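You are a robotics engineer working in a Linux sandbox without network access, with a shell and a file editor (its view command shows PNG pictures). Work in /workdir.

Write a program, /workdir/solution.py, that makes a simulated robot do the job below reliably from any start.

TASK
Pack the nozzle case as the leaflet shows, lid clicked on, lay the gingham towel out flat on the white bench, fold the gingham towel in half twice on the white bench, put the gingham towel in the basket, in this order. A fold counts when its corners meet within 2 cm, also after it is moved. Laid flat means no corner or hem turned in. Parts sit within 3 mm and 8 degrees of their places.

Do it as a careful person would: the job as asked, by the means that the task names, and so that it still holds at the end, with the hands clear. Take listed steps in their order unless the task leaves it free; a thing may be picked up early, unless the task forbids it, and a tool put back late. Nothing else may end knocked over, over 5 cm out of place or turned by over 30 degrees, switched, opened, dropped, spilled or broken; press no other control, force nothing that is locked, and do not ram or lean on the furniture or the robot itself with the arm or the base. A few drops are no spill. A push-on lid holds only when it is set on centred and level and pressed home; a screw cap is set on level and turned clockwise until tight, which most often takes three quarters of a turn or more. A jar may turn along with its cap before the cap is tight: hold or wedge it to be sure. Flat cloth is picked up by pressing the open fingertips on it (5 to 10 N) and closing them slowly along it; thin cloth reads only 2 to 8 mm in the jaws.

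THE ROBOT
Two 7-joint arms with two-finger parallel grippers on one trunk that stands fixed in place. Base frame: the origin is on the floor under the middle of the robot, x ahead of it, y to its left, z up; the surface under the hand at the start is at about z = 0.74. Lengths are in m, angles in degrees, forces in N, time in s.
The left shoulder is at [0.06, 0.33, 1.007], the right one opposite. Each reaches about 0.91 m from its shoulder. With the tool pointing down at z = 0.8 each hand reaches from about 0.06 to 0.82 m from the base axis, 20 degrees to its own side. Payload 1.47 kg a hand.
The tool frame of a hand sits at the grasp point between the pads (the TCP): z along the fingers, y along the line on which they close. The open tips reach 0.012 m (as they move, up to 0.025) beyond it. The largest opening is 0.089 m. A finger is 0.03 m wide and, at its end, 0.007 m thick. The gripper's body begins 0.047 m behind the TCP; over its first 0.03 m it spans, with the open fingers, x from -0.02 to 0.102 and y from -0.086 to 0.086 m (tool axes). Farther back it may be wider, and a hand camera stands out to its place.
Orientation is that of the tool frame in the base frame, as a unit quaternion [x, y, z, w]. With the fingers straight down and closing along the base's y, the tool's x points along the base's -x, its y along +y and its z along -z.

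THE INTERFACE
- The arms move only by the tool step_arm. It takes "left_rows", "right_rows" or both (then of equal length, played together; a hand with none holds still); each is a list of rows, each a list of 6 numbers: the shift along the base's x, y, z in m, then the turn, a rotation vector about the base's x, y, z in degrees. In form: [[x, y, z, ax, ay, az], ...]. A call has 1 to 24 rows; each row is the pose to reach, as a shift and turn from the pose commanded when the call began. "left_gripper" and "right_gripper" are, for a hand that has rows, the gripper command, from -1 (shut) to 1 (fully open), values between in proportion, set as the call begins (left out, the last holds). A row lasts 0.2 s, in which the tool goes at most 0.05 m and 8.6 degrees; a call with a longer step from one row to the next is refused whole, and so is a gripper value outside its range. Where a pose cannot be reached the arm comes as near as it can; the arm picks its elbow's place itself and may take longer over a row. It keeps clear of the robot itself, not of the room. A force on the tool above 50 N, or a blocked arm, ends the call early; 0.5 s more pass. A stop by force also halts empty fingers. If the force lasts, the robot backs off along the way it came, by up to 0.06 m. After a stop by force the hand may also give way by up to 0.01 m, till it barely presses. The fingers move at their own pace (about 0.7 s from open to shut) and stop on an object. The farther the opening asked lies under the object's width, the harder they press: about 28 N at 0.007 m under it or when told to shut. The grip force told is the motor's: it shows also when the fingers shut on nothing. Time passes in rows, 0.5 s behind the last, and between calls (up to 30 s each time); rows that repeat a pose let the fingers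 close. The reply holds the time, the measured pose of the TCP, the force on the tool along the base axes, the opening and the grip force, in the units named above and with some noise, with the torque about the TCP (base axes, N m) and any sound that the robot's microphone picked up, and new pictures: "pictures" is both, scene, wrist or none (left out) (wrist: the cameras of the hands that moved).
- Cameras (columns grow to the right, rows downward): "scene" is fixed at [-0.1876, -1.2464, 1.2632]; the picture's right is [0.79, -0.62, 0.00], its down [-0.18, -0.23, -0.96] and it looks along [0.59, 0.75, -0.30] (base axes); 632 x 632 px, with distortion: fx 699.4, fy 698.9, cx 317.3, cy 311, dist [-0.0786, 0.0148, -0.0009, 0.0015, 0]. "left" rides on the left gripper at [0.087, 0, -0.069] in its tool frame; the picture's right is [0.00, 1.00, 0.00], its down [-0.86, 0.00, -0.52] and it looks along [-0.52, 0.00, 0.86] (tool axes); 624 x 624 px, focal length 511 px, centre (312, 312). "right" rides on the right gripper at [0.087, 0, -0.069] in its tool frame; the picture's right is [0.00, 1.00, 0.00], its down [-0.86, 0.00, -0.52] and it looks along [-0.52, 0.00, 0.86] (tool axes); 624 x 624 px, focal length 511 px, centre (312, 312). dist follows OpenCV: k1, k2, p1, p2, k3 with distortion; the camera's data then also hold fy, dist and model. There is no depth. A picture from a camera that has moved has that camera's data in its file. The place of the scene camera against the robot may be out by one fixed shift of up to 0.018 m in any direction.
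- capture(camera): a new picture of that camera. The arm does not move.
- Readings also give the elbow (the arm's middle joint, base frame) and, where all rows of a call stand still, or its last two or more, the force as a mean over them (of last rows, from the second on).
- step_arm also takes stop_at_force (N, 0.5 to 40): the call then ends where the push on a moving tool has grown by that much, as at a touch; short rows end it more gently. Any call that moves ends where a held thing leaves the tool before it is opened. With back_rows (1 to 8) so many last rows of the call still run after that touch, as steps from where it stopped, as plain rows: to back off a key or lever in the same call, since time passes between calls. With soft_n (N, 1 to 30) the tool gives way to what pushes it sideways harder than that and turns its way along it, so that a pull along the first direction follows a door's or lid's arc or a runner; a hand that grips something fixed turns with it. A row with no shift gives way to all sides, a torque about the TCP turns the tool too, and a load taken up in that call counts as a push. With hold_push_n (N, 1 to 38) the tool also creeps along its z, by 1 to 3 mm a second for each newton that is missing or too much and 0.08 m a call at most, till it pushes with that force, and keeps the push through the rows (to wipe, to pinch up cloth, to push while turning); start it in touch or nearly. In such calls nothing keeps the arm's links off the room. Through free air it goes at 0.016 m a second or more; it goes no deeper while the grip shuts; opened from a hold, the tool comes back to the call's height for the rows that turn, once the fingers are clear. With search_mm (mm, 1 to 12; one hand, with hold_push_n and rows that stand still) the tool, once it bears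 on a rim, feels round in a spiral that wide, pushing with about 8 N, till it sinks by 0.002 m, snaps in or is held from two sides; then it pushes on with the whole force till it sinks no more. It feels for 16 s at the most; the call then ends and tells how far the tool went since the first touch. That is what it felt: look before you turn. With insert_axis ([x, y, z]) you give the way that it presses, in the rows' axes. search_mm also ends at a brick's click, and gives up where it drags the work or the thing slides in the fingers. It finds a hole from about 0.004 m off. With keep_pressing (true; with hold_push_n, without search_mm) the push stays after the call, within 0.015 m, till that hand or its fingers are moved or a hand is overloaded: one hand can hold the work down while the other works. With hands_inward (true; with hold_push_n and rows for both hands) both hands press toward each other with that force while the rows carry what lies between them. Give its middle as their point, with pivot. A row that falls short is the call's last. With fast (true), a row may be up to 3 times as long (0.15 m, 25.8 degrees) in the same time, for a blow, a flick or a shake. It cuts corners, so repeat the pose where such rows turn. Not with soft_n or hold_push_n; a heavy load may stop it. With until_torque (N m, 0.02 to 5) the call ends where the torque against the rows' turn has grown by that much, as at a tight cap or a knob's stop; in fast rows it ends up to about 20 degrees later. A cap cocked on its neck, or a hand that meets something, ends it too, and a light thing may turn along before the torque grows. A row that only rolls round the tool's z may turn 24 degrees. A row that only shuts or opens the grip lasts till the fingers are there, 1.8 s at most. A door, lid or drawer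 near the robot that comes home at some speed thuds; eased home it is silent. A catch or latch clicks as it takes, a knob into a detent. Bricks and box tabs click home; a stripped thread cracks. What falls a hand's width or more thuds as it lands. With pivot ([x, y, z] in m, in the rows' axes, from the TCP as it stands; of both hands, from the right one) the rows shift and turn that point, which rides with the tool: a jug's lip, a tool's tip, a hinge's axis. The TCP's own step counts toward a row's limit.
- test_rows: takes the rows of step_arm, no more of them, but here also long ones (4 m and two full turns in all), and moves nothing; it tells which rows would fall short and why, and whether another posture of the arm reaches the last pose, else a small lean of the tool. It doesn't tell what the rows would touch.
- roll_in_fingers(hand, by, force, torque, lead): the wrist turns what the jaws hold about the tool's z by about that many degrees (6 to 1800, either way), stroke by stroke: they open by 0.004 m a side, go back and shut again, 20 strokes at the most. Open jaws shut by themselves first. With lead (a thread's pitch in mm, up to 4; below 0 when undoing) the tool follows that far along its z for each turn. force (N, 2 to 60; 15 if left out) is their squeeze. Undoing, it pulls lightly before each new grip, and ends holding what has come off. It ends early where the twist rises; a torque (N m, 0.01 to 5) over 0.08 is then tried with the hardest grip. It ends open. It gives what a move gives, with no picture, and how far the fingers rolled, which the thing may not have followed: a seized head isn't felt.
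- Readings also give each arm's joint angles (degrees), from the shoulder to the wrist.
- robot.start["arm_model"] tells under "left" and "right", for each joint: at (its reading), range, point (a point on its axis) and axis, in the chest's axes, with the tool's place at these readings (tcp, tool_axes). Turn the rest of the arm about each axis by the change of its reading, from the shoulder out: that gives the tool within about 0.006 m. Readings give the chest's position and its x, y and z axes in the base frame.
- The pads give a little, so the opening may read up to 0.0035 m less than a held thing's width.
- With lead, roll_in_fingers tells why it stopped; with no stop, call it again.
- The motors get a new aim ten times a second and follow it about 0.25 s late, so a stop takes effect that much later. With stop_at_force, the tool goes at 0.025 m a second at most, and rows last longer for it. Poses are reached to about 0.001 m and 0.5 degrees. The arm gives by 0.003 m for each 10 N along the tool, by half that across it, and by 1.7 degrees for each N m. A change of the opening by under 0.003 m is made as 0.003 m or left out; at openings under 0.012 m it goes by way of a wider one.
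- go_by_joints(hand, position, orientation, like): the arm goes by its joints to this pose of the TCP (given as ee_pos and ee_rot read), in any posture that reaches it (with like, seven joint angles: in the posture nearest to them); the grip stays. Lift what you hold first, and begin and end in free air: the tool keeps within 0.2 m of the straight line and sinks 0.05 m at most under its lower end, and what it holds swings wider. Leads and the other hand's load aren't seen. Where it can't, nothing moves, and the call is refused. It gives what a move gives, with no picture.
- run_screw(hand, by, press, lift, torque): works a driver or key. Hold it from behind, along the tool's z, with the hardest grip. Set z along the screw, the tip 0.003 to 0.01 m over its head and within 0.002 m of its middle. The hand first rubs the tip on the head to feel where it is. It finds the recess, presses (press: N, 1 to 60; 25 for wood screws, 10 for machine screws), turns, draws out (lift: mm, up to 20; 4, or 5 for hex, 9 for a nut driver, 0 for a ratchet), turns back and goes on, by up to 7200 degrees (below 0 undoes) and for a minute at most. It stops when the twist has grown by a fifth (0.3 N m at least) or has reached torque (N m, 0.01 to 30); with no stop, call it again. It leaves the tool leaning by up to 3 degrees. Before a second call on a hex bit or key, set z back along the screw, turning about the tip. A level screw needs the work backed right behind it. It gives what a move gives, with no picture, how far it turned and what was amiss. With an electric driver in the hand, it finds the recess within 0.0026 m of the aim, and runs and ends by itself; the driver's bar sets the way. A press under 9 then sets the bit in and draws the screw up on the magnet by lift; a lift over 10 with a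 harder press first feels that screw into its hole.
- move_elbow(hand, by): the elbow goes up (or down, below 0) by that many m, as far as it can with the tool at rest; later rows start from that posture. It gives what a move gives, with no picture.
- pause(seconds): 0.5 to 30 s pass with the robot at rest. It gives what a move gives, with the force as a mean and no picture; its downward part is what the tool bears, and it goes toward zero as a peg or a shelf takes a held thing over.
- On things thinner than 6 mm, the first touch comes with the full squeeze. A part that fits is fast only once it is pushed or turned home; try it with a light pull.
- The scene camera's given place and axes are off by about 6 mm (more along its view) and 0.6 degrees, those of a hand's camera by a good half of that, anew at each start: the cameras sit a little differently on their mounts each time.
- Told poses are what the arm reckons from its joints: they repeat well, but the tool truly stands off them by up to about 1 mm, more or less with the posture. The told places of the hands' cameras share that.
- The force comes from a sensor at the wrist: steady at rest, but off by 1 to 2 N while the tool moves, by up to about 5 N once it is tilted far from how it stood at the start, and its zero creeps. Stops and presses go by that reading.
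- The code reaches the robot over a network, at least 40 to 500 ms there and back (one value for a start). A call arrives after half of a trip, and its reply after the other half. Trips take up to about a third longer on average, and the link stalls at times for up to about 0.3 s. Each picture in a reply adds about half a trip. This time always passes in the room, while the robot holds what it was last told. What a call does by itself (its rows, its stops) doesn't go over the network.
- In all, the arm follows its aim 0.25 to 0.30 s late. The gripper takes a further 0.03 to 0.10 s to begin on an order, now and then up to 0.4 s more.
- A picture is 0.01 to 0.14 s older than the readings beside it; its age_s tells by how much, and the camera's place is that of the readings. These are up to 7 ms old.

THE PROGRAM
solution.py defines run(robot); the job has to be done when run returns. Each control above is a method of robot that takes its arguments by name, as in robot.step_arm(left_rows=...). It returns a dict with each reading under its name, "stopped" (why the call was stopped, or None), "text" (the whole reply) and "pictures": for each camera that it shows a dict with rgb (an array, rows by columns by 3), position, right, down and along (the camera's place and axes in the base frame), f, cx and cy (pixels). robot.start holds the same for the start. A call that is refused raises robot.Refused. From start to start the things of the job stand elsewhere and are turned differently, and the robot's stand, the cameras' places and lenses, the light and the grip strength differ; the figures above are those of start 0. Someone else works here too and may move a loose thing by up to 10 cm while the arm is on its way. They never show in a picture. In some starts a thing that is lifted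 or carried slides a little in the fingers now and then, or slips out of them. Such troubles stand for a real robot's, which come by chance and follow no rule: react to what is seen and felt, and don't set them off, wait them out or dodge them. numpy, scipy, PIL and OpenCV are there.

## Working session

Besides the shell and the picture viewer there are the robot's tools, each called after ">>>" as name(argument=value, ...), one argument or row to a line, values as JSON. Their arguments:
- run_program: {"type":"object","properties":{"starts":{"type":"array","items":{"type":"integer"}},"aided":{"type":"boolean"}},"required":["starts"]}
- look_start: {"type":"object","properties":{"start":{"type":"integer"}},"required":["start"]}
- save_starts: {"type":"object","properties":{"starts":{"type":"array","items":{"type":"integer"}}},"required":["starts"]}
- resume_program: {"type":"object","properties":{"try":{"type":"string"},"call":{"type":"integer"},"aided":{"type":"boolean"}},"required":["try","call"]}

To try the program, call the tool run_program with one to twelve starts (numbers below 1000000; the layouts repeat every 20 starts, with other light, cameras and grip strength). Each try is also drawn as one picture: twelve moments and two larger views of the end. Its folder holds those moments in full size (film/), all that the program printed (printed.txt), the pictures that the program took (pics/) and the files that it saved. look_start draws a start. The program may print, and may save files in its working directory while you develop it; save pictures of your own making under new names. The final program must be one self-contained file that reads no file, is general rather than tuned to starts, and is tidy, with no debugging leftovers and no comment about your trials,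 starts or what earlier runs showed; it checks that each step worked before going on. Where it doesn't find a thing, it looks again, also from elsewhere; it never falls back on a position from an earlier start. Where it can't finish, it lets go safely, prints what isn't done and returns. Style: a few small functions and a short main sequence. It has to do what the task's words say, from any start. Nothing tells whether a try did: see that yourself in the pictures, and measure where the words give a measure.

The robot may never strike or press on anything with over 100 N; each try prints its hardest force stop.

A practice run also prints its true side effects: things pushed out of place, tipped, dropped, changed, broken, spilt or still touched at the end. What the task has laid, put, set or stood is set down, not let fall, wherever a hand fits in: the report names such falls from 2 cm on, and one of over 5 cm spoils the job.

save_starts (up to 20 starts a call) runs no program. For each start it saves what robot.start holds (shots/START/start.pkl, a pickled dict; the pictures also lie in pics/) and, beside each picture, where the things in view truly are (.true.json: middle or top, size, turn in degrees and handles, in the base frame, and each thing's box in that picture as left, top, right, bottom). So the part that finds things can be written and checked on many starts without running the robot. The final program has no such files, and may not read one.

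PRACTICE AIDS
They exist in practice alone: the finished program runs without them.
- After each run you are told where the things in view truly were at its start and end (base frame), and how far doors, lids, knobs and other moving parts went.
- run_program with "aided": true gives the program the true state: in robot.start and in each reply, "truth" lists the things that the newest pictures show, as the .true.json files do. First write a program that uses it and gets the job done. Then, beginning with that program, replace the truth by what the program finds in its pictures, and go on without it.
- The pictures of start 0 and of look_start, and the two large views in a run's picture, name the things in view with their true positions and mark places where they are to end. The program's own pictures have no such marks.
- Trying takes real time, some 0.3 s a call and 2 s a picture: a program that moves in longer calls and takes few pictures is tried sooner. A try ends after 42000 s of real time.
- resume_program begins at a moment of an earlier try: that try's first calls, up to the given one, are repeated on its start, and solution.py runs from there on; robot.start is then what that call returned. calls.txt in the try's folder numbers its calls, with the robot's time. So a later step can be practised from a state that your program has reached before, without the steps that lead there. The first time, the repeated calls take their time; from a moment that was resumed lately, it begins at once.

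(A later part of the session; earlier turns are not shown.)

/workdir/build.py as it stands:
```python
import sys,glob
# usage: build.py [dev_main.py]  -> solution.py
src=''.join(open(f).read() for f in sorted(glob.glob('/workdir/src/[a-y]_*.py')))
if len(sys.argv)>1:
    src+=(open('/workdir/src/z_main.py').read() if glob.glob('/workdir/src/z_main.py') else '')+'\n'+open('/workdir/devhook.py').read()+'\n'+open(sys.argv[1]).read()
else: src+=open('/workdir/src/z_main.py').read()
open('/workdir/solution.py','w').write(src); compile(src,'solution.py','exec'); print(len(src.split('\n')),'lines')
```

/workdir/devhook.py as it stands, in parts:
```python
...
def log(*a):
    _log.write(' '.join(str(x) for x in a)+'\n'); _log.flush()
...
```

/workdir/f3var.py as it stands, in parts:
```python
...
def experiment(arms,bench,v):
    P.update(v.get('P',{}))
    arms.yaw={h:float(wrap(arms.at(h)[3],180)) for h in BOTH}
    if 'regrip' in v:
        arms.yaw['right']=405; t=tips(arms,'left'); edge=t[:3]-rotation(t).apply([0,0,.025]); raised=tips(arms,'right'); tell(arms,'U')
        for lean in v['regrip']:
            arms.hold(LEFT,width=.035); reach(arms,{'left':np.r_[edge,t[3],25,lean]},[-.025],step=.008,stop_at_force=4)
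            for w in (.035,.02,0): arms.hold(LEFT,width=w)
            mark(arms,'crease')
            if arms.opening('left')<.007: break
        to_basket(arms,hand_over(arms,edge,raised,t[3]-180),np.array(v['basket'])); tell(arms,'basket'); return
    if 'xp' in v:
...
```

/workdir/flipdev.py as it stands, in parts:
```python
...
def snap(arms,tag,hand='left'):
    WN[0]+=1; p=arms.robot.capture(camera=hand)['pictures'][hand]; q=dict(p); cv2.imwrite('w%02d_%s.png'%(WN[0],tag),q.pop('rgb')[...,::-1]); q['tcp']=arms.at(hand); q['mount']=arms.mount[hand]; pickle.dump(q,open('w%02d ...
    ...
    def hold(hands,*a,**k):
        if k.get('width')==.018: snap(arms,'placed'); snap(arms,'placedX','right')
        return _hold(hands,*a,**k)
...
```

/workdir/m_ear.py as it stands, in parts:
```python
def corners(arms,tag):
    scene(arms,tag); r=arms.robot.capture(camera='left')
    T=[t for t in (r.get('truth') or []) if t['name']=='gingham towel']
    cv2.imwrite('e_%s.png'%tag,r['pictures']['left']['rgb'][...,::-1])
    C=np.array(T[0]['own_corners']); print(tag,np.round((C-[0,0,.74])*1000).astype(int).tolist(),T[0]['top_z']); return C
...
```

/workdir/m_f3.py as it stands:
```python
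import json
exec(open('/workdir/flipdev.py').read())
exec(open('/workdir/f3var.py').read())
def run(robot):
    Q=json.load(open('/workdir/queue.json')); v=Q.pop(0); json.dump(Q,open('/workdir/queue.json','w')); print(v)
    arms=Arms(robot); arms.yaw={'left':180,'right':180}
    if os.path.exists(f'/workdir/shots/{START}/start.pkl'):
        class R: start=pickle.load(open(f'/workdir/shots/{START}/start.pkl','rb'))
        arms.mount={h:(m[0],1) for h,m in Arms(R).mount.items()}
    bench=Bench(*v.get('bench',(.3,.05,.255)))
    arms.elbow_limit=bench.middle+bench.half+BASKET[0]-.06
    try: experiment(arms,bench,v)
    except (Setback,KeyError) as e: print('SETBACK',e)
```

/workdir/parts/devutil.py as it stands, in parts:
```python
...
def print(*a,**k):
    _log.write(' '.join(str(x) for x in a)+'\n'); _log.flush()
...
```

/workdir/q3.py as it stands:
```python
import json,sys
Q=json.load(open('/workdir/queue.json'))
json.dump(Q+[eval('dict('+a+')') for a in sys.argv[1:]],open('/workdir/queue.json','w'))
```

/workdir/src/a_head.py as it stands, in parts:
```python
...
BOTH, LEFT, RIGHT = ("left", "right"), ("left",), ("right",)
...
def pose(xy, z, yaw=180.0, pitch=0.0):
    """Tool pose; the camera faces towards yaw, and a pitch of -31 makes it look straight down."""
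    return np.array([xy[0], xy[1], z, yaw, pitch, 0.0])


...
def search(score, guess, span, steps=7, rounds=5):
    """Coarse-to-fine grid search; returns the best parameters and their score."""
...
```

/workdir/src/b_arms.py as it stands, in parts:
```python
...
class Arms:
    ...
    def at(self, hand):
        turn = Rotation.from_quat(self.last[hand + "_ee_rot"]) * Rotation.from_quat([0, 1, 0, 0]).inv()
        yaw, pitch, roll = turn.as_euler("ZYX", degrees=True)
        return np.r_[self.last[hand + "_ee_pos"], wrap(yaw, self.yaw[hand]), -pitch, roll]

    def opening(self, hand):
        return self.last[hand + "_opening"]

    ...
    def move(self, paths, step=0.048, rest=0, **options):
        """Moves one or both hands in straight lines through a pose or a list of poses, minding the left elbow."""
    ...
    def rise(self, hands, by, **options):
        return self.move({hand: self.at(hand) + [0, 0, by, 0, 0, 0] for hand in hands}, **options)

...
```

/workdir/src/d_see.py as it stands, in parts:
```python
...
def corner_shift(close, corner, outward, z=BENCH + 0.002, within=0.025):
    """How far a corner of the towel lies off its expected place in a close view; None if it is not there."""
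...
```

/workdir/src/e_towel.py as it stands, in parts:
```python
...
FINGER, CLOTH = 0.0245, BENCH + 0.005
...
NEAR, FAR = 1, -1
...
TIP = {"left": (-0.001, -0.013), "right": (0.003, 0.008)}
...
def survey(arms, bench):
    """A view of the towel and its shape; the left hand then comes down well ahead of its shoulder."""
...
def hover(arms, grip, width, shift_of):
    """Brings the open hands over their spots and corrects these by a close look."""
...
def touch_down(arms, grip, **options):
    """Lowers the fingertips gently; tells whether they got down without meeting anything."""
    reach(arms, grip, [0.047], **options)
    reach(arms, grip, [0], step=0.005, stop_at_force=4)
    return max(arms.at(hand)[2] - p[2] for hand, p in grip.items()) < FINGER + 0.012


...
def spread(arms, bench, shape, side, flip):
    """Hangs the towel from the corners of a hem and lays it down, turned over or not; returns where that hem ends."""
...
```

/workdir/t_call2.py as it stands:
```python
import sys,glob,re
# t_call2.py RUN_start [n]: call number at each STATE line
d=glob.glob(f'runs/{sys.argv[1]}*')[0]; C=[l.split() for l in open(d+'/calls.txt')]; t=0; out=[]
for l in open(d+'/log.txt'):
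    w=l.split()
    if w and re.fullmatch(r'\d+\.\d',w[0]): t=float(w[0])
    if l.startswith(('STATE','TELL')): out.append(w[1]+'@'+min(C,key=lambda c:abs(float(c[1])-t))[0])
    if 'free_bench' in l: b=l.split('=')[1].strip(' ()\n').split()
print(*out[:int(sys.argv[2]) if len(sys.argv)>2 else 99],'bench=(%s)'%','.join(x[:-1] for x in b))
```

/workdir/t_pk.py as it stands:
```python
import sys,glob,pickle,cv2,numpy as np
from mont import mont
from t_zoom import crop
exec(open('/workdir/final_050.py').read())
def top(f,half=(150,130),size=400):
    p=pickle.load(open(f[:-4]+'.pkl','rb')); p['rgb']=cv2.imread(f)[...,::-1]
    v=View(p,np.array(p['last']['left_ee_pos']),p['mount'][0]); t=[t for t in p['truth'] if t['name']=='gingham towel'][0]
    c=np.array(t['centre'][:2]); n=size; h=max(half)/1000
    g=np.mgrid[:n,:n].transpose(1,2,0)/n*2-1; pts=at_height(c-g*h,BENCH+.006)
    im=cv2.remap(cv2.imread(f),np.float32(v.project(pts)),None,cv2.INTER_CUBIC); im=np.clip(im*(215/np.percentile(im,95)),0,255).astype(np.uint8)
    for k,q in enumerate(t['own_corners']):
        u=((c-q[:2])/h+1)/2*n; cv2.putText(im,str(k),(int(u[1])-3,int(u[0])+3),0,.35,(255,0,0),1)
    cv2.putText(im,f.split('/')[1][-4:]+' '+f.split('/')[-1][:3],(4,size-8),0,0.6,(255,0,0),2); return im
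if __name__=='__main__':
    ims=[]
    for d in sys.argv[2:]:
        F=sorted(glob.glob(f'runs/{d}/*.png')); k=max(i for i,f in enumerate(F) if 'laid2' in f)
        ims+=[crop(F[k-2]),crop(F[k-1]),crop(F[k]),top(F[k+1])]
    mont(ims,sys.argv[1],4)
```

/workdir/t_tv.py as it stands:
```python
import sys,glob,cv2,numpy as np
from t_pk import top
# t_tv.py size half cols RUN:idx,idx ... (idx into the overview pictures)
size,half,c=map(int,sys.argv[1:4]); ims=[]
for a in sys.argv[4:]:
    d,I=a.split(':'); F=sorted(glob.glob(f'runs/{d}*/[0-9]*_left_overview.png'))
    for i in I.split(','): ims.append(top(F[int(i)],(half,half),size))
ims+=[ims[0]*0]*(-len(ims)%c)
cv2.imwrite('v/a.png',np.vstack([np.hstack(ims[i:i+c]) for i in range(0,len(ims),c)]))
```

>>> resume_program(
  try="112_start1813",
  call=56,
  aided=true,
)

```text
start 1813: the program ran to its end; ended at 316 s after 115 calls; force stops 0; side effects: none; picture: runs/120_start1813/film.png
truly, at the start (base frame, m): nozzle case middle [0.453, -0.385, 0.76], turned -93.0 degrees; large piping nozzle middle [0.372, -0.316, 0.764], turned -93.0 degrees; large piping nozzle middle [0.305, -0.355, 0.764], turned -93.0 degrees; large piping nozzle middle [0.367, -0.402, 0.764], turned -93.0 degrees; large piping nozzle middle [0.3, -0.441, 0.764], turned -93.0 degrees; small piping nozzle middle [0.307, -0.312, 0.759], turned -93.0 degrees; small piping nozzle middle [0.37, -0.359, 0.759], turned -93.0 degrees; small piping nozzle middle [0.302, -0.398, 0.759], turned -93.0 degrees; small piping nozzle middle [0.365, -0.445, 0.759], turned -93.0 degrees; nozzle case lid middle [0.538, -0.39, 0.769], turned -93.0 degrees; gingham towel middle [0.404, -0.027, 0.762], its own corners [[0.391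, -0.003, 0.741], [0.473, -0.15, 0.745], [0.324, -0.132, 0.741], [0.367, 0.143, 0.761]], 21% lying open; white bench top [0.546, -0.005, 0.74], turned -90.0 degrees; draining tray middle [0.413, -0.383, 0.744], turned -93.0 degrees; nozzle leaflet middle [0.716, -0.041, 0.873], turned -84.0 degrees; basket middle [0.399, 0.371, 0.762], turned -89.0 degrees
truly, at the end (base frame, m): nozzle case middle [0.453, -0.385, 0.76], turned -93.0 degrees; large piping nozzle middle [0.342, -0.31, 0.764], turned -92.0 degrees; large piping nozzle middle [0.305, -0.355, 0.764], turned -93.0 degrees; large piping nozzle middle [0.367, -0.402, 0.764], turned -93.0 degrees; large piping nozzle middle [0.3, -0.441, 0.764], turned -93.0 degrees; small piping nozzle middle [0.307, -0.312, 0.759], turned -93.0 degrees; small piping nozzle middle [0.37, -0.359, 0.759], turned -93.0 degrees; small piping nozzle middle [0.302, -0.398, 0.759], turned -93.0 degrees; small piping nozzle middle [0.365, -0.445, 0.759], turned -93.0 degrees; nozzle case lid middle [0.538, -0.39, 0.769], turned -93.0 degrees; gingham towel middle [0.434, -0.081, 0.742], its own corners [[0.273, 0.14, 0.741], [0.3, -0.266, 0.75], [0.575, -0.208, 0.744], [0.577, 0.151, 0.755]], 88% lying open; white bench top [0.546, -0.005, 0.74], turned -90.0 degrees; draining tray middle [0.413, -0.383, 0.744], turned -93.0 degrees; basket middle [0.399, 0.371, 0.762], turned -89.0 degrees; nozzle leaflet middle [0.716, -0.041, 0.873], turned -84.0 degrees; purple t-shirt middle [0.703, 0.413, 0.776], its own corners (two of the hem, then the upper outer ends) [[0.71, 0.333, 0.745], [0.701, 0.406, 0.745], [0.803, 0.461, 0.745], [0.628, 0.358, 0.745]], the middle of its top edge [0.728, 0.497, 0.749], 21% lying open
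{'bench': [0.213, -0.014, 0.261], 'smooth': [1], 'again': 1}
open 1 [426. 310. 420. 313.] [ 211. -214. -238.  181.]
[465. 313. 420. 314.] [4. 2. 6. 2.] [ 193. -272. -239.  180.]
open -1 [454. 315. 420. 309.] [ 199. -255. -223.  197.]
[426. 317. 409. 309.] [ 6.  4. 10.  2.] 0.8814136447641271
```

```bash
cd /workdir && python3 -c "
import cv2,numpy as np,glob
ims=[cv2.resize(cv2.imread(f)[60:480,60:624],None,fx=.7,fy=.7,interpolation=cv2.INTER_AREA) for f in sorted(glob.glob('runs/120_start1813/*_left_overview.png'))]
print(len(ims)); ims=ims[2:]; ims+=[ims[0]*0]*(-len(ims)%3)
cv2.imwrite('v/a.png',np.vstack([np.hstack(ims[i:i+3]) for i in range(0,len(ims),3)]))"; grep -v TRUE runs/120_start1813/log.txt | tail -32 | cut -c1-190
```

```text
8
    253.0 l[0.2836, -0.0134, 1.1961]y180 F[0.4, -0.1, -0.5] o88.8 e[-0.02, 0.36, 1.29] r[0.4001, -0.4734, 0.9204]y180 F[-0.1, -0.1, -0.1] o88.8 e[0.02, -0.34, 1.3] w0.089  
LOOK 006_left_overview t= 255.2 real=265 mountq 0.38
    257.2 l[0.3956, 0.0929, 1.0207]y180 F[-0.2, 0.0, -0.1] o88.8 e[0.04, 0.37, 1.3]   
    258.3 l[0.4399, 0.1355, 0.9507]y180 F[0.2, -0.7, 0.6] o88.8 e[0.08, 0.33, 1.3]   
    260.8 l[0.4737, 0.1313, 0.8982]y145 F[-0.1, -0.3, 0.0] o0.0 e[0.12, 0.3, 1.3] r[0.4479, -0.3498, 0.8806]y214 F[0.0, 0.0, 0.3] o0.0 e[0.07, -0.34, 1.3] w0.000  
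    262.5 l[0.5071, 0.1273, 0.8476]y110 F[-0.2, -0.1, -0.1] o0.0 e[0.16, 0.26, 1.28] r[0.4962, -0.2246, 0.8401]y249 F[-0.2, 0.0, 0.2] o0.0 e[0.15, -0.31, 1.29] w0.000  
    263.9 l[0.5271, 0.124, 0.8164]y90 F[0.0, -0.4, 0.0] o0.0 e[0.18, 0.25, 1.26] r[0.5252, -0.1497, 0.8165]y270 F[-0.2, 0.0, 0.2] o0.0 e[0.19, -0.29, 1.27] w0.000  
    266.8 l[0.5266, 0.1239, 0.7693]y90 F[0.2, -0.5, 0.1] o0.0 e[0.21, 0.24, 1.25] r[0.5252, -0.1507, 0.7696]y270 F[0.1, 0.0, 0.2] o0.0 e[0.22, -0.28, 1.26]  {'stop_at_force': 4} 
    268.2 l[0.5285, 0.1231, 0.766]y90 F[-2.0, 0.2, 10.0] o0.0 e[0.21, 0.23, 1.25]  {'hold_push_n': 10, 'keep_pressing': True} 
    269.6 r[0.525, -0.1505, 0.7667]y270 F[-0.1, -0.2, 0.1] o0.0 e[0.22, -0.28, 1.25]  {'hold_push_n': 3} 
    273.9 r[0.5253, -0.2451, 0.7651]y270 F[-0.7, 17.5, 3.5] o0.0 e[0.21, -0.31, 1.26]  {'hold_push_n': 3} 
    275.0 l[0.5252, 0.1111, 0.8387]y88 F[-0.6, -16.6, -0.1] o0.0 e[0.18, 0.26, 1.27] r[0.5236, -0.2465, 0.843]y270 F[0.1, 16.8, -0.4] o0.0 e[0.16, -0.32, 1.29]   
    278.7 l[0.2855, -0.0008, 1.195]y181 F[-0.1, 0.0, -0.2] o88.8 e[-0.03, 0.36, 1.29] r[0.4012, -0.4851, 0.9197]y179 F[-0.2, 0.1, 0.3] o88.8 e[0.04, -0.33, 1.3] w0.089  
LOOK 007_left_overview t= 280.8 real=328 mountq 0.38
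    282.8 l[0.3961, 0.0965, 1.0196]y180 F[-0.1, -0.6, 0.0] o88.8 e[0.03, 0.36, 1.3]   
    283.8 l[0.4406, 0.136, 0.951]y180 F[0.0, 0.1, 0.2] o88.8 e[0.08, 0.33, 1.3]   
    285.6 l[0.4024, 0.1278, 0.906]y152 F[0.4, 0.0, -0.4] o0.0 e[0.07, 0.34, 1.3] r[0.3917, -0.4058, 0.8853]y212 F[-0.1, 0.5, 0.0] o0.0 e[0.02, -0.33, 1.3] w0.000  
    287.4 l[0.3657, 0.1193, 0.8604]y125 F[0.2, -0.2, -0.1] o0.0 e[0.07, 0.33, 1.3] r[0.3819, -0.3288, 0.8505]y244 F[-0.5, 0.5, 0.4] o0.0 e[0.02, -0.34, 1.3] w0.000  
    289.2 l[0.3284, 0.1118, 0.817]y97 F[-0.3, -0.4, -0.2] o0.0 e[0.08, 0.33, 1.3] r[0.3736, -0.2499, 0.8172]y277 F[-0.2, 0.1, 0.1] o0.0 e[0.05, -0.33, 1.3] w0.000  
    291.9 l[0.328, 0.1118, 0.7692]y97 F[0.2, -0.4, -0.1] o0.0 e[0.11, 0.29, 1.3] r[0.3732, -0.2502, 0.7689]y277 F[-0.1, -0.1, 0.0] o0.0 e[0.1, -0.32, 1.3]  {'stop_at_force': 4} 
    293.6 l[0.2636, 0.1442, 0.7689]y97 F[0.1, -0.6, -0.1] o0.0 e[0.07, 0.34, 1.3] r[0.314, -0.2583, 0.7688]y277 F[-0.6, 0.1, 0.5] o0.0 e[0.05, -0.34, 1.3]   
    295.3 l[0.2652, 0.1426, 0.7661]y97 F[0.6, -1.6, 6.5] o0.0 e[0.07, 0.34, 1.3] r[0.3152, -0.2577, 0.7658]y277 F[-0.7, 0.6, 6.8] o0.0 e[0.05, -0.33, 1.3]  {'hold_push_n': 8} 
    297.2 l[0.2636, 0.1444, 0.8376]y97 F[-0.1, -0.5, -0.3] o0.0 e[0.02, 0.41, 1.29] r[0.3144, -0.2576, 0.8376]y277 F[-0.1, 0.1, 0.1] o0.0 e[-0.03, -0.36, 1.29]   
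    299.2 l[0.5062, 0.1253, 0.8161]y83 F[0.2, -0.4, 0.3] o0.0 e[0.17, 0.25, 1.27] r[0.4744, -0.1402, 0.8165]y263 F[-0.1, 0.0, 0.2] o0.0 e[0.16, -0.29, 1.28] w0.000  
    301.9 l[0.505, 0.1273, 0.7699]y83 F[0.0, -0.7, 0.1] o0.0 e[0.19, 0.23, 1.26] r[0.4741, -0.1409, 0.7695]y263 F[0.0, 0.2, 0.1] o0.0 e[0.19, -0.28, 1.27]  {'stop_at_force': 4} 
    304.1 l[0.5744, 0.1892, 0.7685]y83 F[-0.2, -0.2, 0.0] o0.0 e[0.23, 0.24, 1.23] r[0.5244, -0.2181, 0.7684]y263 F[0.0, 0.1, 0.1] o0.0 e[0.21, -0.3, 1.26]   
    305.6 l[0.5749, 0.1895, 0.7646]y83 F[-3.6, 1.2, 8.9] o0.0 e[0.23, 0.23, 1.23] r[0.5257, -0.2177, 0.7652]y263 F[-2.0, -0.3, 9.0] o0.0 e[0.21, -0.3, 1.26]  {'hold_push_n': 8} 
    306.7 l[0.5736, 0.1893, 0.8339]y83 F[0.2, -0.5, -0.6] o0.0 e[0.2, 0.25, 1.26] r[0.5236, -0.2187, 0.8347]y263 F[-0.3, -0.2, -0.5] o0.0 e[0.17, -0.31, 1.28]   
    310.4 l[0.285, -0.0134, 1.196]y181 F[0.3, 0.0, 0.0] o88.8 e[-0.02, 0.36, 1.29] r[0.4005, -0.4732, 0.9213]y180 F[0.0, -0.2, 0.2] o88.4 e[0.02, -0.34, 1.3] w0.089  
LOOK 008_left_overview t= 312.6 real=392 mountq 0.38
    314.6 l[0.3958, 0.0926, 1.02]y180 F[-0.2, -0.2, -0.2] o88.8 e[0.04, 0.37, 1.3]   
    315.7 l[0.4399, 0.1368, 0.9499]y180 F[0.3, -0.5, 0.2] o88.8 e[0.08, 0.33, 1.3]   
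```

View /workdir/v/a.png

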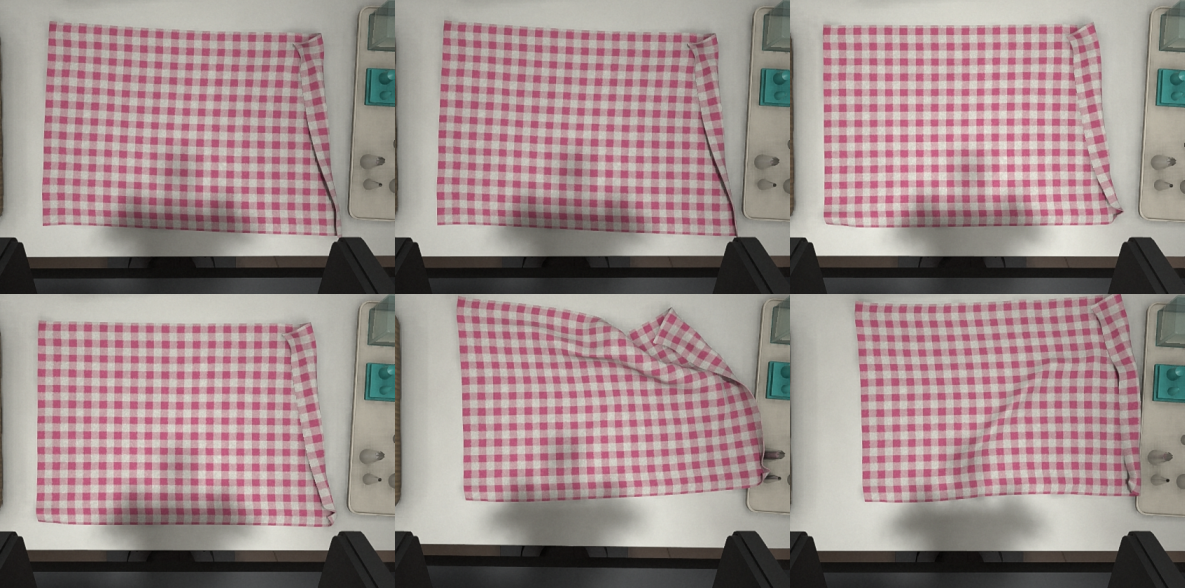

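```bash
cd /workdir && python3 t_tv.py 420 200 3 112_start1813:2 112_start1817:2 112_start1806:2 && grep -h -A0 "GAP" runs/112_*/log.txt | tr '\n' ' '; for d in runs/112_* runs/097_* runs/090_*; do echo -n "${d: -4}: "; grep -m1 -B3 GAP $d/log.txt | grep -o " o[0-9.]* " | tail -2 | tr -d '\n'; grep -m1 GAP $d/log.txt | tr '\n' ' '; grep -m1 "STATE spreadf1 " $d/log.txt | cut -c15-; done
```

```text
GAP 372 -- GAP 453 -- GAP 371 -- GAP 460 -- GAP 371 -- GAP 436 -- GAP 411 -- GAP 402 -- GAP 417 -- GAP 402 -- GAP 385 -- GAP 451 -- GAP 450 -- GAP 371 -- GAP 458 -- GAP 371 -- GAP 460 -- GAP 370 -- GAP 449 -- GAP 370 -- GAP 438 -- GAP 419 -- GAP 409 -- GAP 420 -- GAP 391 -- GAP 371 -- GAP 408 -- GAP 389 -- GAP 384 -- GAP 412 -- GAP 420 -- GAP 369 -- GAP 454 -- GAP 372 -- GAP 439 -- GAP 434 -- GAP 371 -- GAP 453 -- GAP 371 -- GAP 452 1800:  o1.7  o2.3 GAP 372  [469, 304, 427, 315] [4, 7, 8, 5] 0.939
1805:  o1.6  o1.6 GAP 371  [461, 304, 429, 317] [1, 6, 15, 4] 0.966
1806:  o1.5  o2.7 GAP 371  [446, 281, 410, 275] [4, 2, 4, 20] 0.804
1808:  o1.6  o2.3 GAP 371  [460, 248, 389, 314] [3, 17, 6, 3] 0.836
1809:  o1.6  o2.1 GAP 371  [448, 249, 392, 313] [2, 16, 9, 4] 0.832
1811:  o2.1  o2.5 GAP 370  [468, 281, 410, 279] [4, 6, 26, 6] 0.860
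1812:  o1.5  o2.8 GAP 370  [457, 287, 413, 315] [3, 11, 5, 4] 0.882
1813:  o2.0  o2.6 GAP 371  [425, 308, 402, 312] [4, 3, 1, 3] 0.864
1814:  o1.6  o2.0 GAP 369  [462, 286, 399, 312] [2, 10, 16, 6] 0.895
1816:  o1.5  o1.9 GAP 372  [463, 309, 465, 316] [2, 6, 5, 2] 0.987
1817:  o1.6  o2.4 GAP 371  [469, 309, 439, 316] [4, 6, 6, 5] 0.952
1818:  o1.7  o2.3 GAP 371  [470, 269, 416, 275] [2, 7, 25, 12] 0.858
1700:  o1.6  o2.4 GAP 371  [457, 254, 413, 315] [1, 12, 13, 5] 0.881
1701:  o1.5  o2.4 GAP 359  [468, 305, 410, 314] [6, 8, 7, 5] 0.914
1702:  o1.6  o2.7 GAP 371  [465, 282, 418, 313] [4, 8, 5, 5] 0.893
1703:  o1.7  o2.4 GAP 358  [466, 299, 381, 314] [6, 9, 16, 7] 0.891
1704:  o1.7  o2.0 GAP 371  [465, 309, 407, 314] [5, 8, 10, 7] 0.918
1706:  o1.5  o2.4 GAP 371  [465, 302, 407, 315] [5, 8, 4, 4] 0.902
1707:  o1.6  o2.1 GAP 370  [470, 285, 414, 270] [3, 7, 18, 12] 0.855
1710:  o1.6  o1.6 GAP 374  [464, 317, 467, 314] [2, 6, 2, 2] 0.985
1712:  o1.4  o2.5 GAP 371  [462, 276, 397, 313] [3, 10, 17, 5] 0.886
1713:  o1.7  o2.9 GAP 371  [464, 269, 417, 314] [4, 11, 7, 5] 0.888
1714:  o1.7  o2.0 GAP 369  [462, 310, 410, 313] [5, 7, 9, 8] 0.915
1718:  o1.5  o1.5 GAP 370  [466, 306, 467, 316] [2, 6, 5, 4] 0.987
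1600:  o1.6  o2.8 GAP 371  [469, 287, 421, 319] [3, 9, 8, 5] 0.916
1601:  o1.5  o2.0 GAP 371  [464, 308, 469, 315] [2, 5, 5, 2] 0.987
1602:  o1.6  o2.4 GAP 370  [466, 306, 445, 316] [4, 9, 4, 6] 0.953
1603:  o1.7  o2.0 GAP 370  [456, 296, 412, 312] [5, 7, 6, 7] 0.898
1604:  o1.6  o2.8 GAP 371  [464, 304, 410, 314] [5, 8, 10, 7] 0.913
1606:  o1.6  o2.4 GAP 371  [466, 298, 416, 316] [4, 9, 1, 4] 0.907
1607:  o1.6  o1.6 GAP 370  [466, 313, 466, 314] [2, 5, 3, 1] 0.984
1610:  o1.5  o2.0 GAP 369  [466, 285, 399, 315] [2, 9, 20, 5] 0.903
1613:  o1.5  o2.0 GAP 370  [467, 292, 398, 314] [4, 9, 18, 5] 0.904
1614:  o1.5  o1.5 GAP 370  [463, 309, 469, 311] [1, 6, 4, 4] 0.985
1615:  o1.5  o2.7 GAP 370  [467, 287, 432, 315] [2, 8, 4, 4] 0.918
1619:  o1.6  o2.7 GAP 371  [454, 286, 411, 315] [4, 12, 2, 4] 0.885
```

View /workdir/v/a.png

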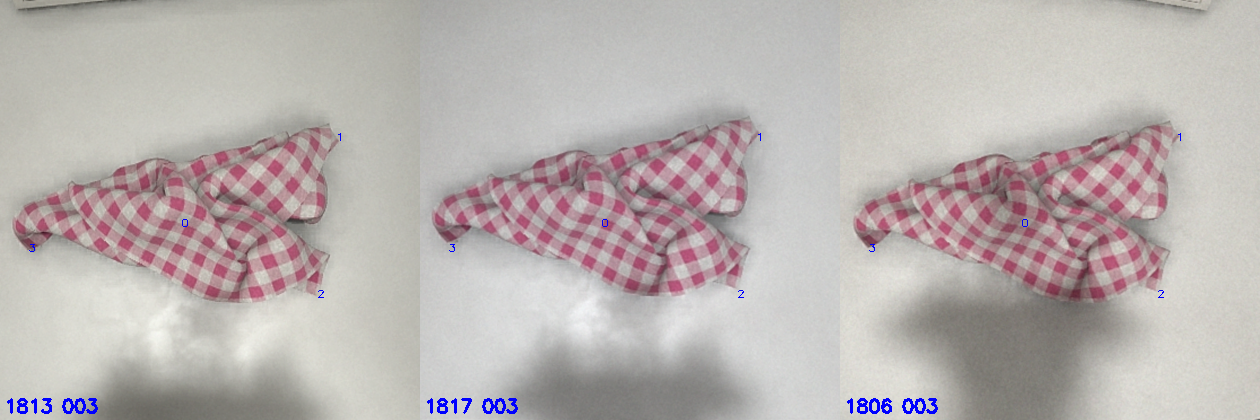

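```bash
cd /workdir && cat > t_r1.py <<'E'
import sys,glob,re,numpy as np
R=[]
for run in sys.argv[1:]:
  for f in sorted(glob.glob(f'runs/{run}_*/log.txt')):
    C=None; last=None; rows=[]; gap=None; st=None; z0=None
    for l in open(f):
        if 'TRUE towel' in l and not rows: C=np.array(eval(l.split('towel')[1].split('top')[0]))
        if 'hold_push_n' in l and gap is None and C is not None and ' r[' in l and ' l[' in l:
            m=re.search(r'l\[(.*?)\]y(-?\d+) F\[.*?\] o([\d.]+).*r\[(.*?)\]y(-?\d+) F\[.*?\] o([\d.]+)',l)
            if len(rows)<4: rows.append(m)
        if l.startswith('GAP') and gap is None: gap=l.split()[1]
        if l.startswith('STATE spread') and rows: st=l.strip()[12:]; break
    if len(rows)==4:
        d=(np.array(eval(rows[0][4]))-C[2])*1000; e=(np.array(eval(rows[0][1]))-C[3])*1000
        R.append((float(rows[3][6]),f[5:8]+'_'+f[14:18],'%5.1f %5.1f'%tuple(d[:2]),'L %5.1f %5.1f o%s'%(*e[:2],rows[3][3]),gap,st))
for r in sorted(R): print(*r)
E
python3 t_r1.py 087 090 097 112 071
```

```text
0.0 097_1701   8.1  12.4 L  -4.8  -7.1 o1.5 None f1miss [289, 159, 315, 32] [8, 13, 7, 15] 0.215
1.5 090_1614   8.7  14.2 L  -5.4  -9.5 o1.5 370 f1 [463, 309, 469, 311] [1, 6, 4, 4] 0.985
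1.5 097_1718   8.1  13.3 L  -3.7  -7.5 o1.5 370 f1 [466, 306, 467, 316] [2, 6, 5, 4] 0.987
1.6 071_1402   7.8  13.1 L  -8.3  -9.2 o1.6 369 f1 [468, 302, 401, 311] [3, 8, 7, 3] 0.911
1.6 071_1415   8.4  13.9 L  -5.6  -7.6 o1.6 370 f1 [447, 216, 425, 314] [1, 25, 25, 3] 0.853
1.6 087_1502   8.2  13.7 L  -4.6  -7.4 o1.6 369 f1 [452, 256, 385, 315] [2, 22, 30, 3] 0.856
1.6 087_1518   8.2  12.9 L  -4.3  -7.5 o1.6 370 f1 [441, 222, 415, 317] [2, 28, 20, 4] 0.843
1.6 090_1607   8.1  13.6 L  -5.2  -7.9 o1.6 370 f1 [466, 313, 466, 314] [2, 5, 3, 1] 0.984
1.6 097_1710   8.7  13.8 L  -6.0  -7.6 o1.6 374 f1 [464, 317, 467, 314] [2, 6, 2, 2] 0.985
1.6 112_1805   8.9  13.2 L  -4.3  -6.7 o1.6 371 f1 [461, 304, 429, 317] [1, 6, 15, 4] 0.966
1.9 071_1405   8.5  12.2 L  -4.7  -6.7 o1.5 371 f1 [457, 282, 393, 315] [2, 9, 16, 4] 0.883
1.9 087_1504   8.7  15.1 L  -5.7  -7.3 o1.6 371 f1 [466, 301, 399, 311] [5, 8, 8, 6] 0.901
1.9 112_1816   7.3  12.5 L  -5.3  -8.1 o1.5 372 f1 [463, 309, 465, 316] [2, 6, 5, 2] 0.987
2.0 090_1601   8.8  13.9 L  -6.3  -6.2 o1.5 371 f1 [464, 308, 469, 315] [2, 5, 5, 2] 0.987
2.0 090_1610   8.6  12.9 L  -3.3  -7.4 o1.5 369 f1 [466, 285, 399, 315] [2, 9, 20, 5] 0.903
2.0 090_1613   9.4  14.0 L  -4.4  -8.5 o1.5 370 f1 [467, 292, 398, 314] [4, 9, 18, 5] 0.904
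2.0 097_1704   8.3  13.2 L  -5.8  -7.6 o1.7 371 f1 [465, 309, 407, 314] [5, 8, 10, 7] 0.918
2.1 087_1510   8.4  14.0 L  -5.0  -6.9 o1.8 370 f1 [468, 303, 428, 315] [3, 8, 8, 6] 0.937
2.1 112_1809   7.7  13.2 L  -5.0  -6.2 o1.6 371 f1 [448, 249, 392, 313] [2, 16, 9, 4] 0.832
2.2 071_1401   8.2  14.3 L  -5.2  -6.6 o1.5 371 f1 [459, 281, 394, 311] [3, 9, 15, 4] 0.882
2.3 071_1412   9.6  13.1 L  -3.3  -5.6 o1.6 370 f1 [458, 264, 389, 313] [3, 13, 12, 4] 0.855
2.3 087_1512   8.1  13.1 L  -5.8  -7.4 o1.5 370 f1 [467, 302, 415, 315] [3, 8, 10, 5] 0.941
2.3 087_1514   8.5  14.4 L  -6.1  -9.8 o1.7 368 f1 [464, 281, 397, 312] [3, 10, 15, 4] 0.890
2.3 097_1707   9.3  13.9 L  -4.7  -7.1 o1.6 370 f1 [470, 285, 414, 270] [3, 7, 18, 12] 0.855
2.3 112_1800   6.0  12.1 L  -4.9  -6.9 o1.7 372 f1 [469, 304, 427, 315] [4, 7, 8, 5] 0.939
2.3 112_1808   8.8  13.3 L  -5.3  -7.9 o1.6 371 f1 [460, 248, 389, 314] [3, 17, 6, 3] 0.836
2.3 112_1814   8.7  14.4 L  -4.4  -7.9 o1.6 369 f1 [462, 286, 399, 312] [2, 10, 16, 6] 0.895
2.4 087_1517   7.5  12.1 L  -6.3  -7.8 o1.6 371 f1 [446, 279, 398, 313] [3, 14, 15, 2] 0.877
2.4 090_1602   9.1  14.3 L  -5.1  -7.9 o1.6 370 f1 [466, 306, 445, 316] [4, 9, 4, 6] 0.953
2.4 097_1700   9.9  12.9 L  -4.8  -7.9 o1.6 371 f1 [457, 254, 413, 315] [1, 12, 13, 5] 0.881
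2.4 097_1703   5.1  16.9 L  -6.1  -7.5 o1.7 358 f1 [466, 299, 381, 314] [6, 9, 16, 7] 0.891
2.4 097_1706   9.6  13.8 L  -5.0  -7.0 o1.5 371 f1 [465, 302, 407, 315] [5, 8, 4, 4] 0.902
2.4 097_1714   6.9  14.8 L  -4.4  -8.1 o1.7 369 f1 [462, 310, 410, 313] [5, 7, 9, 8] 0.915
2.4 112_1817   9.3  12.7 L  -5.4  -8.0 o1.6 371 f1 [469, 309, 439, 316] [4, 6, 6, 5] 0.952
2.5 071_1414   8.1  12.6 L  -5.5  -8.5 o1.5 370 f1 [453, 287, 402, 315] [3, 11, 16, 4] 0.901
2.5 097_1712   8.9  13.2 L  -5.7  -8.0 o1.4 371 f1 [462, 276, 397, 313] [3, 10, 17, 5] 0.886
2.6 112_1813   8.7  15.5 L  -5.4  -7.9 o2.0 371 f1 [425, 308, 402, 312] [4, 3, 1, 3] 0.864
2.7 071_1413   8.2  13.5 L  -5.2  -7.7 o1.5 372 f1 [465, 281, 416, 315] [4, 11, 6, 6] 0.900
2.7 090_1615   9.3  13.3 L  -6.2  -6.4 o1.5 370 f1 [467, 287, 432, 315] [2, 8, 4, 4] 0.918
2.7 112_1806   8.8  14.1 L  -4.4  -6.7 o1.5 371 f1 [446, 281, 410, 275] [4, 2, 4, 20] 0.804
2.8 090_1600   7.8  14.2 L  -5.8  -7.6 o1.6 371 f1 [469, 287, 421, 319] [3, 9, 8, 5] 0.916
2.8 112_1812   7.8  15.0 L  -5.1  -7.3 o1.5 370 f1 [457, 287, 413, 315] [3, 11, 5, 4] 0.882
2.9 071_1407   8.0  14.6 L  -5.8  -8.2 o1.4 370 f1 [467, 281, 412, 278] [4, 4, 4, 8] 0.813
3.2 090_1604   8.6  13.3 L  -3.7  -7.1 o1.6 371 f1 [464, 304, 410, 314] [5, 8, 10, 7] 0.913
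3.2 097_1702   9.1  14.6 L  -4.5  -7.1 o1.6 371 f1 [465, 282, 418, 313] [4, 8, 5, 5] 0.893
3.6 071_1406   8.6  12.7 L  -5.1  -7.3 o1.6 371 f1 [470, 295, 410, 279] [5, 3, 1, 8] 0.814
3.6 071_1416   8.8  13.7 L  -5.4  -9.2 o1.5 371 f1 [469, 308, 438, 322] [2, 7, 8, 4] 0.957
4.0 071_1404   8.0  13.7 L  -4.9  -7.2 o1.7 371 f1 [468, 304, 427, 314] [4, 7, 8, 6] 0.940
4.0 071_1419   9.9  13.2 L  -5.0  -7.5 o1.6 371 f1 [470, 257, 449, 279] [5, 6, 25, 2] 0.862
4.0 087_1513   8.8  13.9 L  -6.0  -7.8 o1.5 371 f1 [466, 295, 418, 312] [5, 8, 1, 6] 0.906
4.0 112_1811   8.0  14.7 L  -4.8  -7.9 o2.1 370 f1 [468, 281, 410, 279] [4, 6, 26, 6] 0.860
4.1 090_1603   8.8  13.5 L  -6.0  -8.2 o1.7 370 f1 [456, 296, 412, 312] [5, 7, 6, 7] 0.898
4.1 097_1713   9.4  15.2 L  -5.4  -8.0 o1.7 371 f1 [464, 269, 417, 314] [4, 11, 7, 5] 0.888
4.3 087_1511   7.9  11.2 L  -4.7  -8.1 o1.6 372 f1 [470, 306, 437, 320] [3, 6, 6, 5] 0.950
4.4 087_1506  13.4  11.2 L  -4.1  -7.1 o1.7 427 f1 [469, 291, 463, 315] [2, 6, 7, 1] 0.974
4.6 087_1516   7.5  13.4 L  -4.1  -7.5 o1.8 371 f1 [460, 299, 408, 316] [5, 8, 5, 7] 0.900
4.8 090_1606   9.0  14.3 L  -5.5  -5.9 o1.6 371 f1 [466, 298, 416, 316] [4, 9, 1, 4] 0.907
4.8 090_1619   8.4  14.7 L  -6.4  -7.6 o1.6 371 f1 [454, 286, 411, 315] [4, 12, 2, 4] 0.885
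5.3 112_1818  10.1  13.3 L  -5.1  -8.2 o1.7 371 f1 [470, 269, 416, 275] [2, 7, 25, 12] 0.858
5.7 087_1507   7.4  13.4 L  -4.7  -6.9 o1.5 368 f1 [448, 286, 406, 313] [2, 4, 11, 1] 0.864
```

```bash
cd /workdir && python3 t_call2.py 112_start1813 3; python3 t_call2.py 112_start1812 2; python3 t_call2.py 112_start1806 2; grep -v TRUE runs/112_start1813/log.txt | sed -n 8,30p | cut -c1-170; cat t_k.py
```

```text
start@19 spreadf1@44 wiped@56 bench=(0.194,-0.014,0.261)
start@17 spreadf1@40 bench=(0.347,0.007,0.256)
start@20 spreadf1@42 bench=(0.248,0.171,0.269)
LOOK 001_left_overview t= 17.7 real=17 mountq 0.92
  > free_bench () = (0.1947 0.0401 0.2085)
    19.4 l[0.2652, 0.04, 1.1959]y180 F[0.0, 0.1, 0.5] o88.8 e[-0.03, 0.41, 1.28] r[0.3999, -0.4195, 0.9196]y180 F[0.1, -0.1, 0.2] o88.8 e[0.02, -0.28, 1.3] w0.089  
LOOK 002_left_overview t= 20.3 real=20 mountq 0.92
  > free_bench () = (0.1944 -0.0140 0.2605)
    21.6 l[0.2656, -0.0145, 1.197]y180 F[-0.3, 0.2, 0.4] o88.8 e[-0.0, 0.37, 1.29] r[0.4003, -0.4747, 0.9206]y180 F[-0.1, -0.2, 0.0] o88.8 e[0.04, -0.3, 1.3] w0.089  
LOOK 003_left_overview t= 23.6 real=24 mountq 0.92
  > free_bench () = (0.1946 -0.0144 0.2610)
STEP flatten 23.6
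    24.7 l[0.2648, -0.0146, 1.1963]y180 F[-0.1, -0.3, 0.0] o88.8 e[-0.0, 0.37, 1.3] r[0.4001, -0.474, 0.9195]y180 F[0.0, -0.1, -0.1] o88.8 e[0.04, -0.3, 1.3] w0.089  
LOOK 004_left_overview t= 26.6 real=27 mountq 0.92
    28.5 l[0.3745, 0.0796, 1.0426]y180 F[-0.2, -0.3, 0.3] o88.8 e[0.02, 0.37, 1.3]   
    29.9 l[0.4405, 0.1362, 0.9482]y180 F[-0.5, 0.0, -0.4] o88.8 e[0.08, 0.33, 1.3]   
STATE start [280, 158, 315, 32] [14, 11, 7, 15] 0.211
    31.8 l[0.3937, 0.1351, 0.8875]y180 F[-0.3, -0.2, -0.2] o40.3 e[0.07, 0.34, 1.31] r[0.3554, -0.2529, 0.8763]y180 F[-0.2, -0.2, -0.1] o39.9 e[-0.03, -0.26, 1.28] w0.040
    33.9 l[0.367, 0.1359, 0.8494]y180 F[0.0, -0.1, 0.0] o40.3 e[0.07, 0.33, 1.31] r[0.3286, -0.1212, 0.8495]y180 F[0.0, -0.1, 0.0] o39.9 e[-0.01, -0.27, 1.29] w0.040  
  > corner_shift ( [0.3678 0.1489] 135) = [-0.0054 -0.0009]
  > corner_shift ( [ 0.3258 -0.1281] -135) = [0.002  0.0013]
    36.8 l[0.3616, 0.1351, 0.8166]y180 F[0.2, -0.2, 0.1] o40.3 e[0.09, 0.32, 1.3] r[0.3301, -0.1183, 0.8158]y180 F[-0.4, -0.3, 0.1] o39.9 e[0.03, -0.27, 1.3]   
    39.5 l[0.3616, 0.1352, 0.7698]y180 F[0.2, -0.2, 0.0] o40.3 e[0.12, 0.29, 1.3] r[0.331, -0.1189, 0.7702]y180 F[0.0, -0.2, -0.1] o39.9 e[0.12, -0.31, 1.3]  {'stop_at_fo
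  > touch_down ( {l:[  0.3614   0.135    0.745  180.       0.       0.    ] r:[  0.3308  -0.1187   0.745  180.       0.       0.    ]}) = True
    40.9 l[0.3616, 0.1351, 0.7644]y180 F[-2.2, 0.8, 5.4] o40.3 e[0.12, 0.28, 1.29] r[0.3327, -0.1165, 0.7654]y180 F[-1.0, 0.7, 7.7] o40.9 e[0.13, -0.32, 1.3]  {'hold_push
    42.2 l[0.362, 0.1348, 0.7652]y180 F[-1.6, 0.7, 7.3] o29.0 e[0.12, 0.29, 1.3] r[0.3332, -0.117, 0.7672]y180 F[0.2, 1.0, 5.2] o26.7 e[0.13, -0.31, 1.3] w0.028 {'hold_pu
import cv2,glob,numpy as np,sys
from t_st import norm
rows=[]
for d in sys.argv[1:]:
    F=sorted(glob.glob(f'runs/{d}_*/w*_k.png'))[:6]
    ims=[cv2.resize(norm(cv2.imread(f)[260:500,192:432]),(200,200),interpolation=cv2.INTER_AREA) for f in F]; cv2.putText(ims[0],d,(3,14),0,.5,(255,0,0),1)
    rows.append(np.hstack(ims+[ims[0]*0]*(6-len(ims))))
cv2.imwrite('v/a.png',np.vstack(rows))
```

```bash
cd /workdir && python3 - <<'E'
s=open('f3var.py').read()
s=s.replace("    if 'regrip' in v:","""    if 'tab' in v:
        def st(tag):
            shape=survey(arms,bench)[1]; print(tag,(shape.sides*1000).round(),(shape.blunt*1000).round(),'%.2f'%shape.area); return shape
        _st=stretch
        def stretch2(arms,grip):
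            g=_st(arms,grip); print('gap',round(g['left'][1]-g['right'][1],3),arms.opening('right'),arms.opening('left')); return g
        globals()['stretch']=stretch2
        shape=st('before'); c=shape.corners[1]
        if v['tab']:
            off,go,push=v['tab']; g={'right':pose(c+off,CLOTH)}
            hover(arms,g,.04,lambda _,view:corner_shift(view,c,-135)); touch_down(arms,g,width=0); arms.hold(RIGHT,rows=3,hold_push_n=push); snap(arms,'k','right')
            for k in range(2):
                arms.move({'right':arms.at('right')+np.r_[go,0,0,0,0]/2},step=.008,hold_push_n=push); snap(arms,'k','right'); print(arms.last['right_contact_force'])
            arms.rise(RIGHT,.08); shape=st('drawn')
        if 'tip' in v:
            TIP['right']=v['tip']; spread(arms,bench,shape,NEAR,True); st('after')
        return
    if 'regrip' in v:""",1)
open('f3var.py','w').write(s)
E
python3 build.py m_f3.py; echo '[]' > queue.json; python3 q3.py "bench=(0.213,-0.014,0.261),tab=[(.010,-.002),(-.01,-.07),4],tip=(.008,.008)"
```

```text
1320 lines
```

>>> resume_program(
  try="112_start1813",
  call=19,
  aided=true,
)

```text
start 1813: the program ran to its end; ended at 109 s after 46 calls; force stops 0; side effects: none; picture: runs/121_start1813/film.png
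truly, at the start (base frame, m): nozzle case middle [0.453, -0.385, 0.76], turned -93.0 degrees; large piping nozzle middle [0.372, -0.316, 0.764], turned -93.0 degrees; large piping nozzle middle [0.305, -0.355, 0.764], turned -93.0 degrees; large piping nozzle middle [0.367, -0.402, 0.764], turned -93.0 degrees; large piping nozzle middle [0.3, -0.441, 0.764], turned -93.0 degrees; small piping nozzle middle [0.307, -0.312, 0.759], turned -93.0 degrees; small piping nozzle middle [0.37, -0.359, 0.759], turned -93.0 degrees; small piping nozzle middle [0.302, -0.398, 0.759], turned -93.0 degrees; small piping nozzle middle [0.365, -0.445, 0.759], turned -93.0 degrees; nozzle case lid middle [0.538, -0.39, 0.769], turned -93.0 degrees; gingham towel middle [0.404, -0.027, 0.762], its own corners [[0.391, -0.003, 0.741], [0.473, -0.15, 0.745], [0.324, -0.132, 0.741], [0.367, 0.143, 0.761]], 21% lying open; white bench top [0.546, -0.005, 0.74], turned -90.0 degrees; draining tray middle [0.413, -0.383, 0.744], turned -93.0 degrees; nozzle leaflet middle [0.716, -0.041, 0.873], turned -84.0 degrees; basket middle [0.399, 0.371, 0.762], turned -89.0 degrees
truly, at the end (base frame, m): nozzle case middle [0.453, -0.385, 0.76], turned -93.0 degrees; large piping nozzle middle [0.372, -0.316, 0.764], turned -93.0 degrees; large piping nozzle middle [0.305, -0.355, 0.764], turned -93.0 degrees; large piping nozzle middle [0.367, -0.402, 0.764], turned -93.0 degrees; large piping nozzle middle [0.3, -0.441, 0.764], turned -93.0 degrees; small piping nozzle middle [0.307, -0.312, 0.759], turned -93.0 degrees; small piping nozzle middle [0.37, -0.359, 0.759], turned -93.0 degrees; small piping nozzle middle [0.302, -0.398, 0.759], turned -93.0 degrees; small piping nozzle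 middle [0.365, -0.445, 0.759], turned -93.0 degrees; nozzle case lid middle [0.538, -0.39, 0.769], turned -93.0 degrees; gingham towel middle [0.464, -0.019, 0.748], its own corners [[0.436, 0.118, 0.741], [0.307, -0.214, 0.742], [0.579, -0.214, 0.768], [0.58, 0.156, 0.751]], 60% lying open; white bench top [0.546, -0.005, 0.74], turned -90.0 degrees; draining tray middle [0.413, -0.383, 0.744], turned -93.0 degrees; basket middle [0.399, 0.371, 0.762], turned -89.0 degrees; nozzle leaflet middle [0.716, -0.041, 0.873], turned -84.0 degrees; purple t-shirt middle [0.703, 0.413, 0.776], its own corners (two of the hem, then the upper outer ends) [[0.71, 0.333, 0.745], [0.701, 0.406, 0.745], [0.803, 0.461, 0.745], [0.628, 0.358, 0.745]], the middle of its top edge [0.728, 0.497, 0.749], 21% lying open
{'bench': [0.213, -0.014, 0.261], 'tab': [[0.01, -0.002], [-0.01, -0.07], 4], 'tip': [0.008, 0.008]}
before [281. 158. 315.  30.] [12. 11.  8. 15.] 0.21
[0.1, 0.7, 3.3]
[0.1, 0.5, 4.0]
drawn [320. 181. 326.  64.] [38. 13.  4. 15.] 0.30
gap 0.309 0.0023 0.0023
after [306. 278. 374. 282.] [18.  5. 12.  4.] 0.61
```

```bash
cd /workdir && python3 t_tv.py 400 260 3 121_start1813:1,2 && cp v/a.png v/b.png && python3 t_k.py 121 && python3 -c "
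import cv2,numpy as np
a=cv2.imread('v/a.png'); b=cv2.imread('v/b.png'); b[:200,800:]=a[:,:400]; b[200:,800:1000]=a[:,400:600]; cv2.imwrite('v/a.png',b)"
```

```text
(no output)
```

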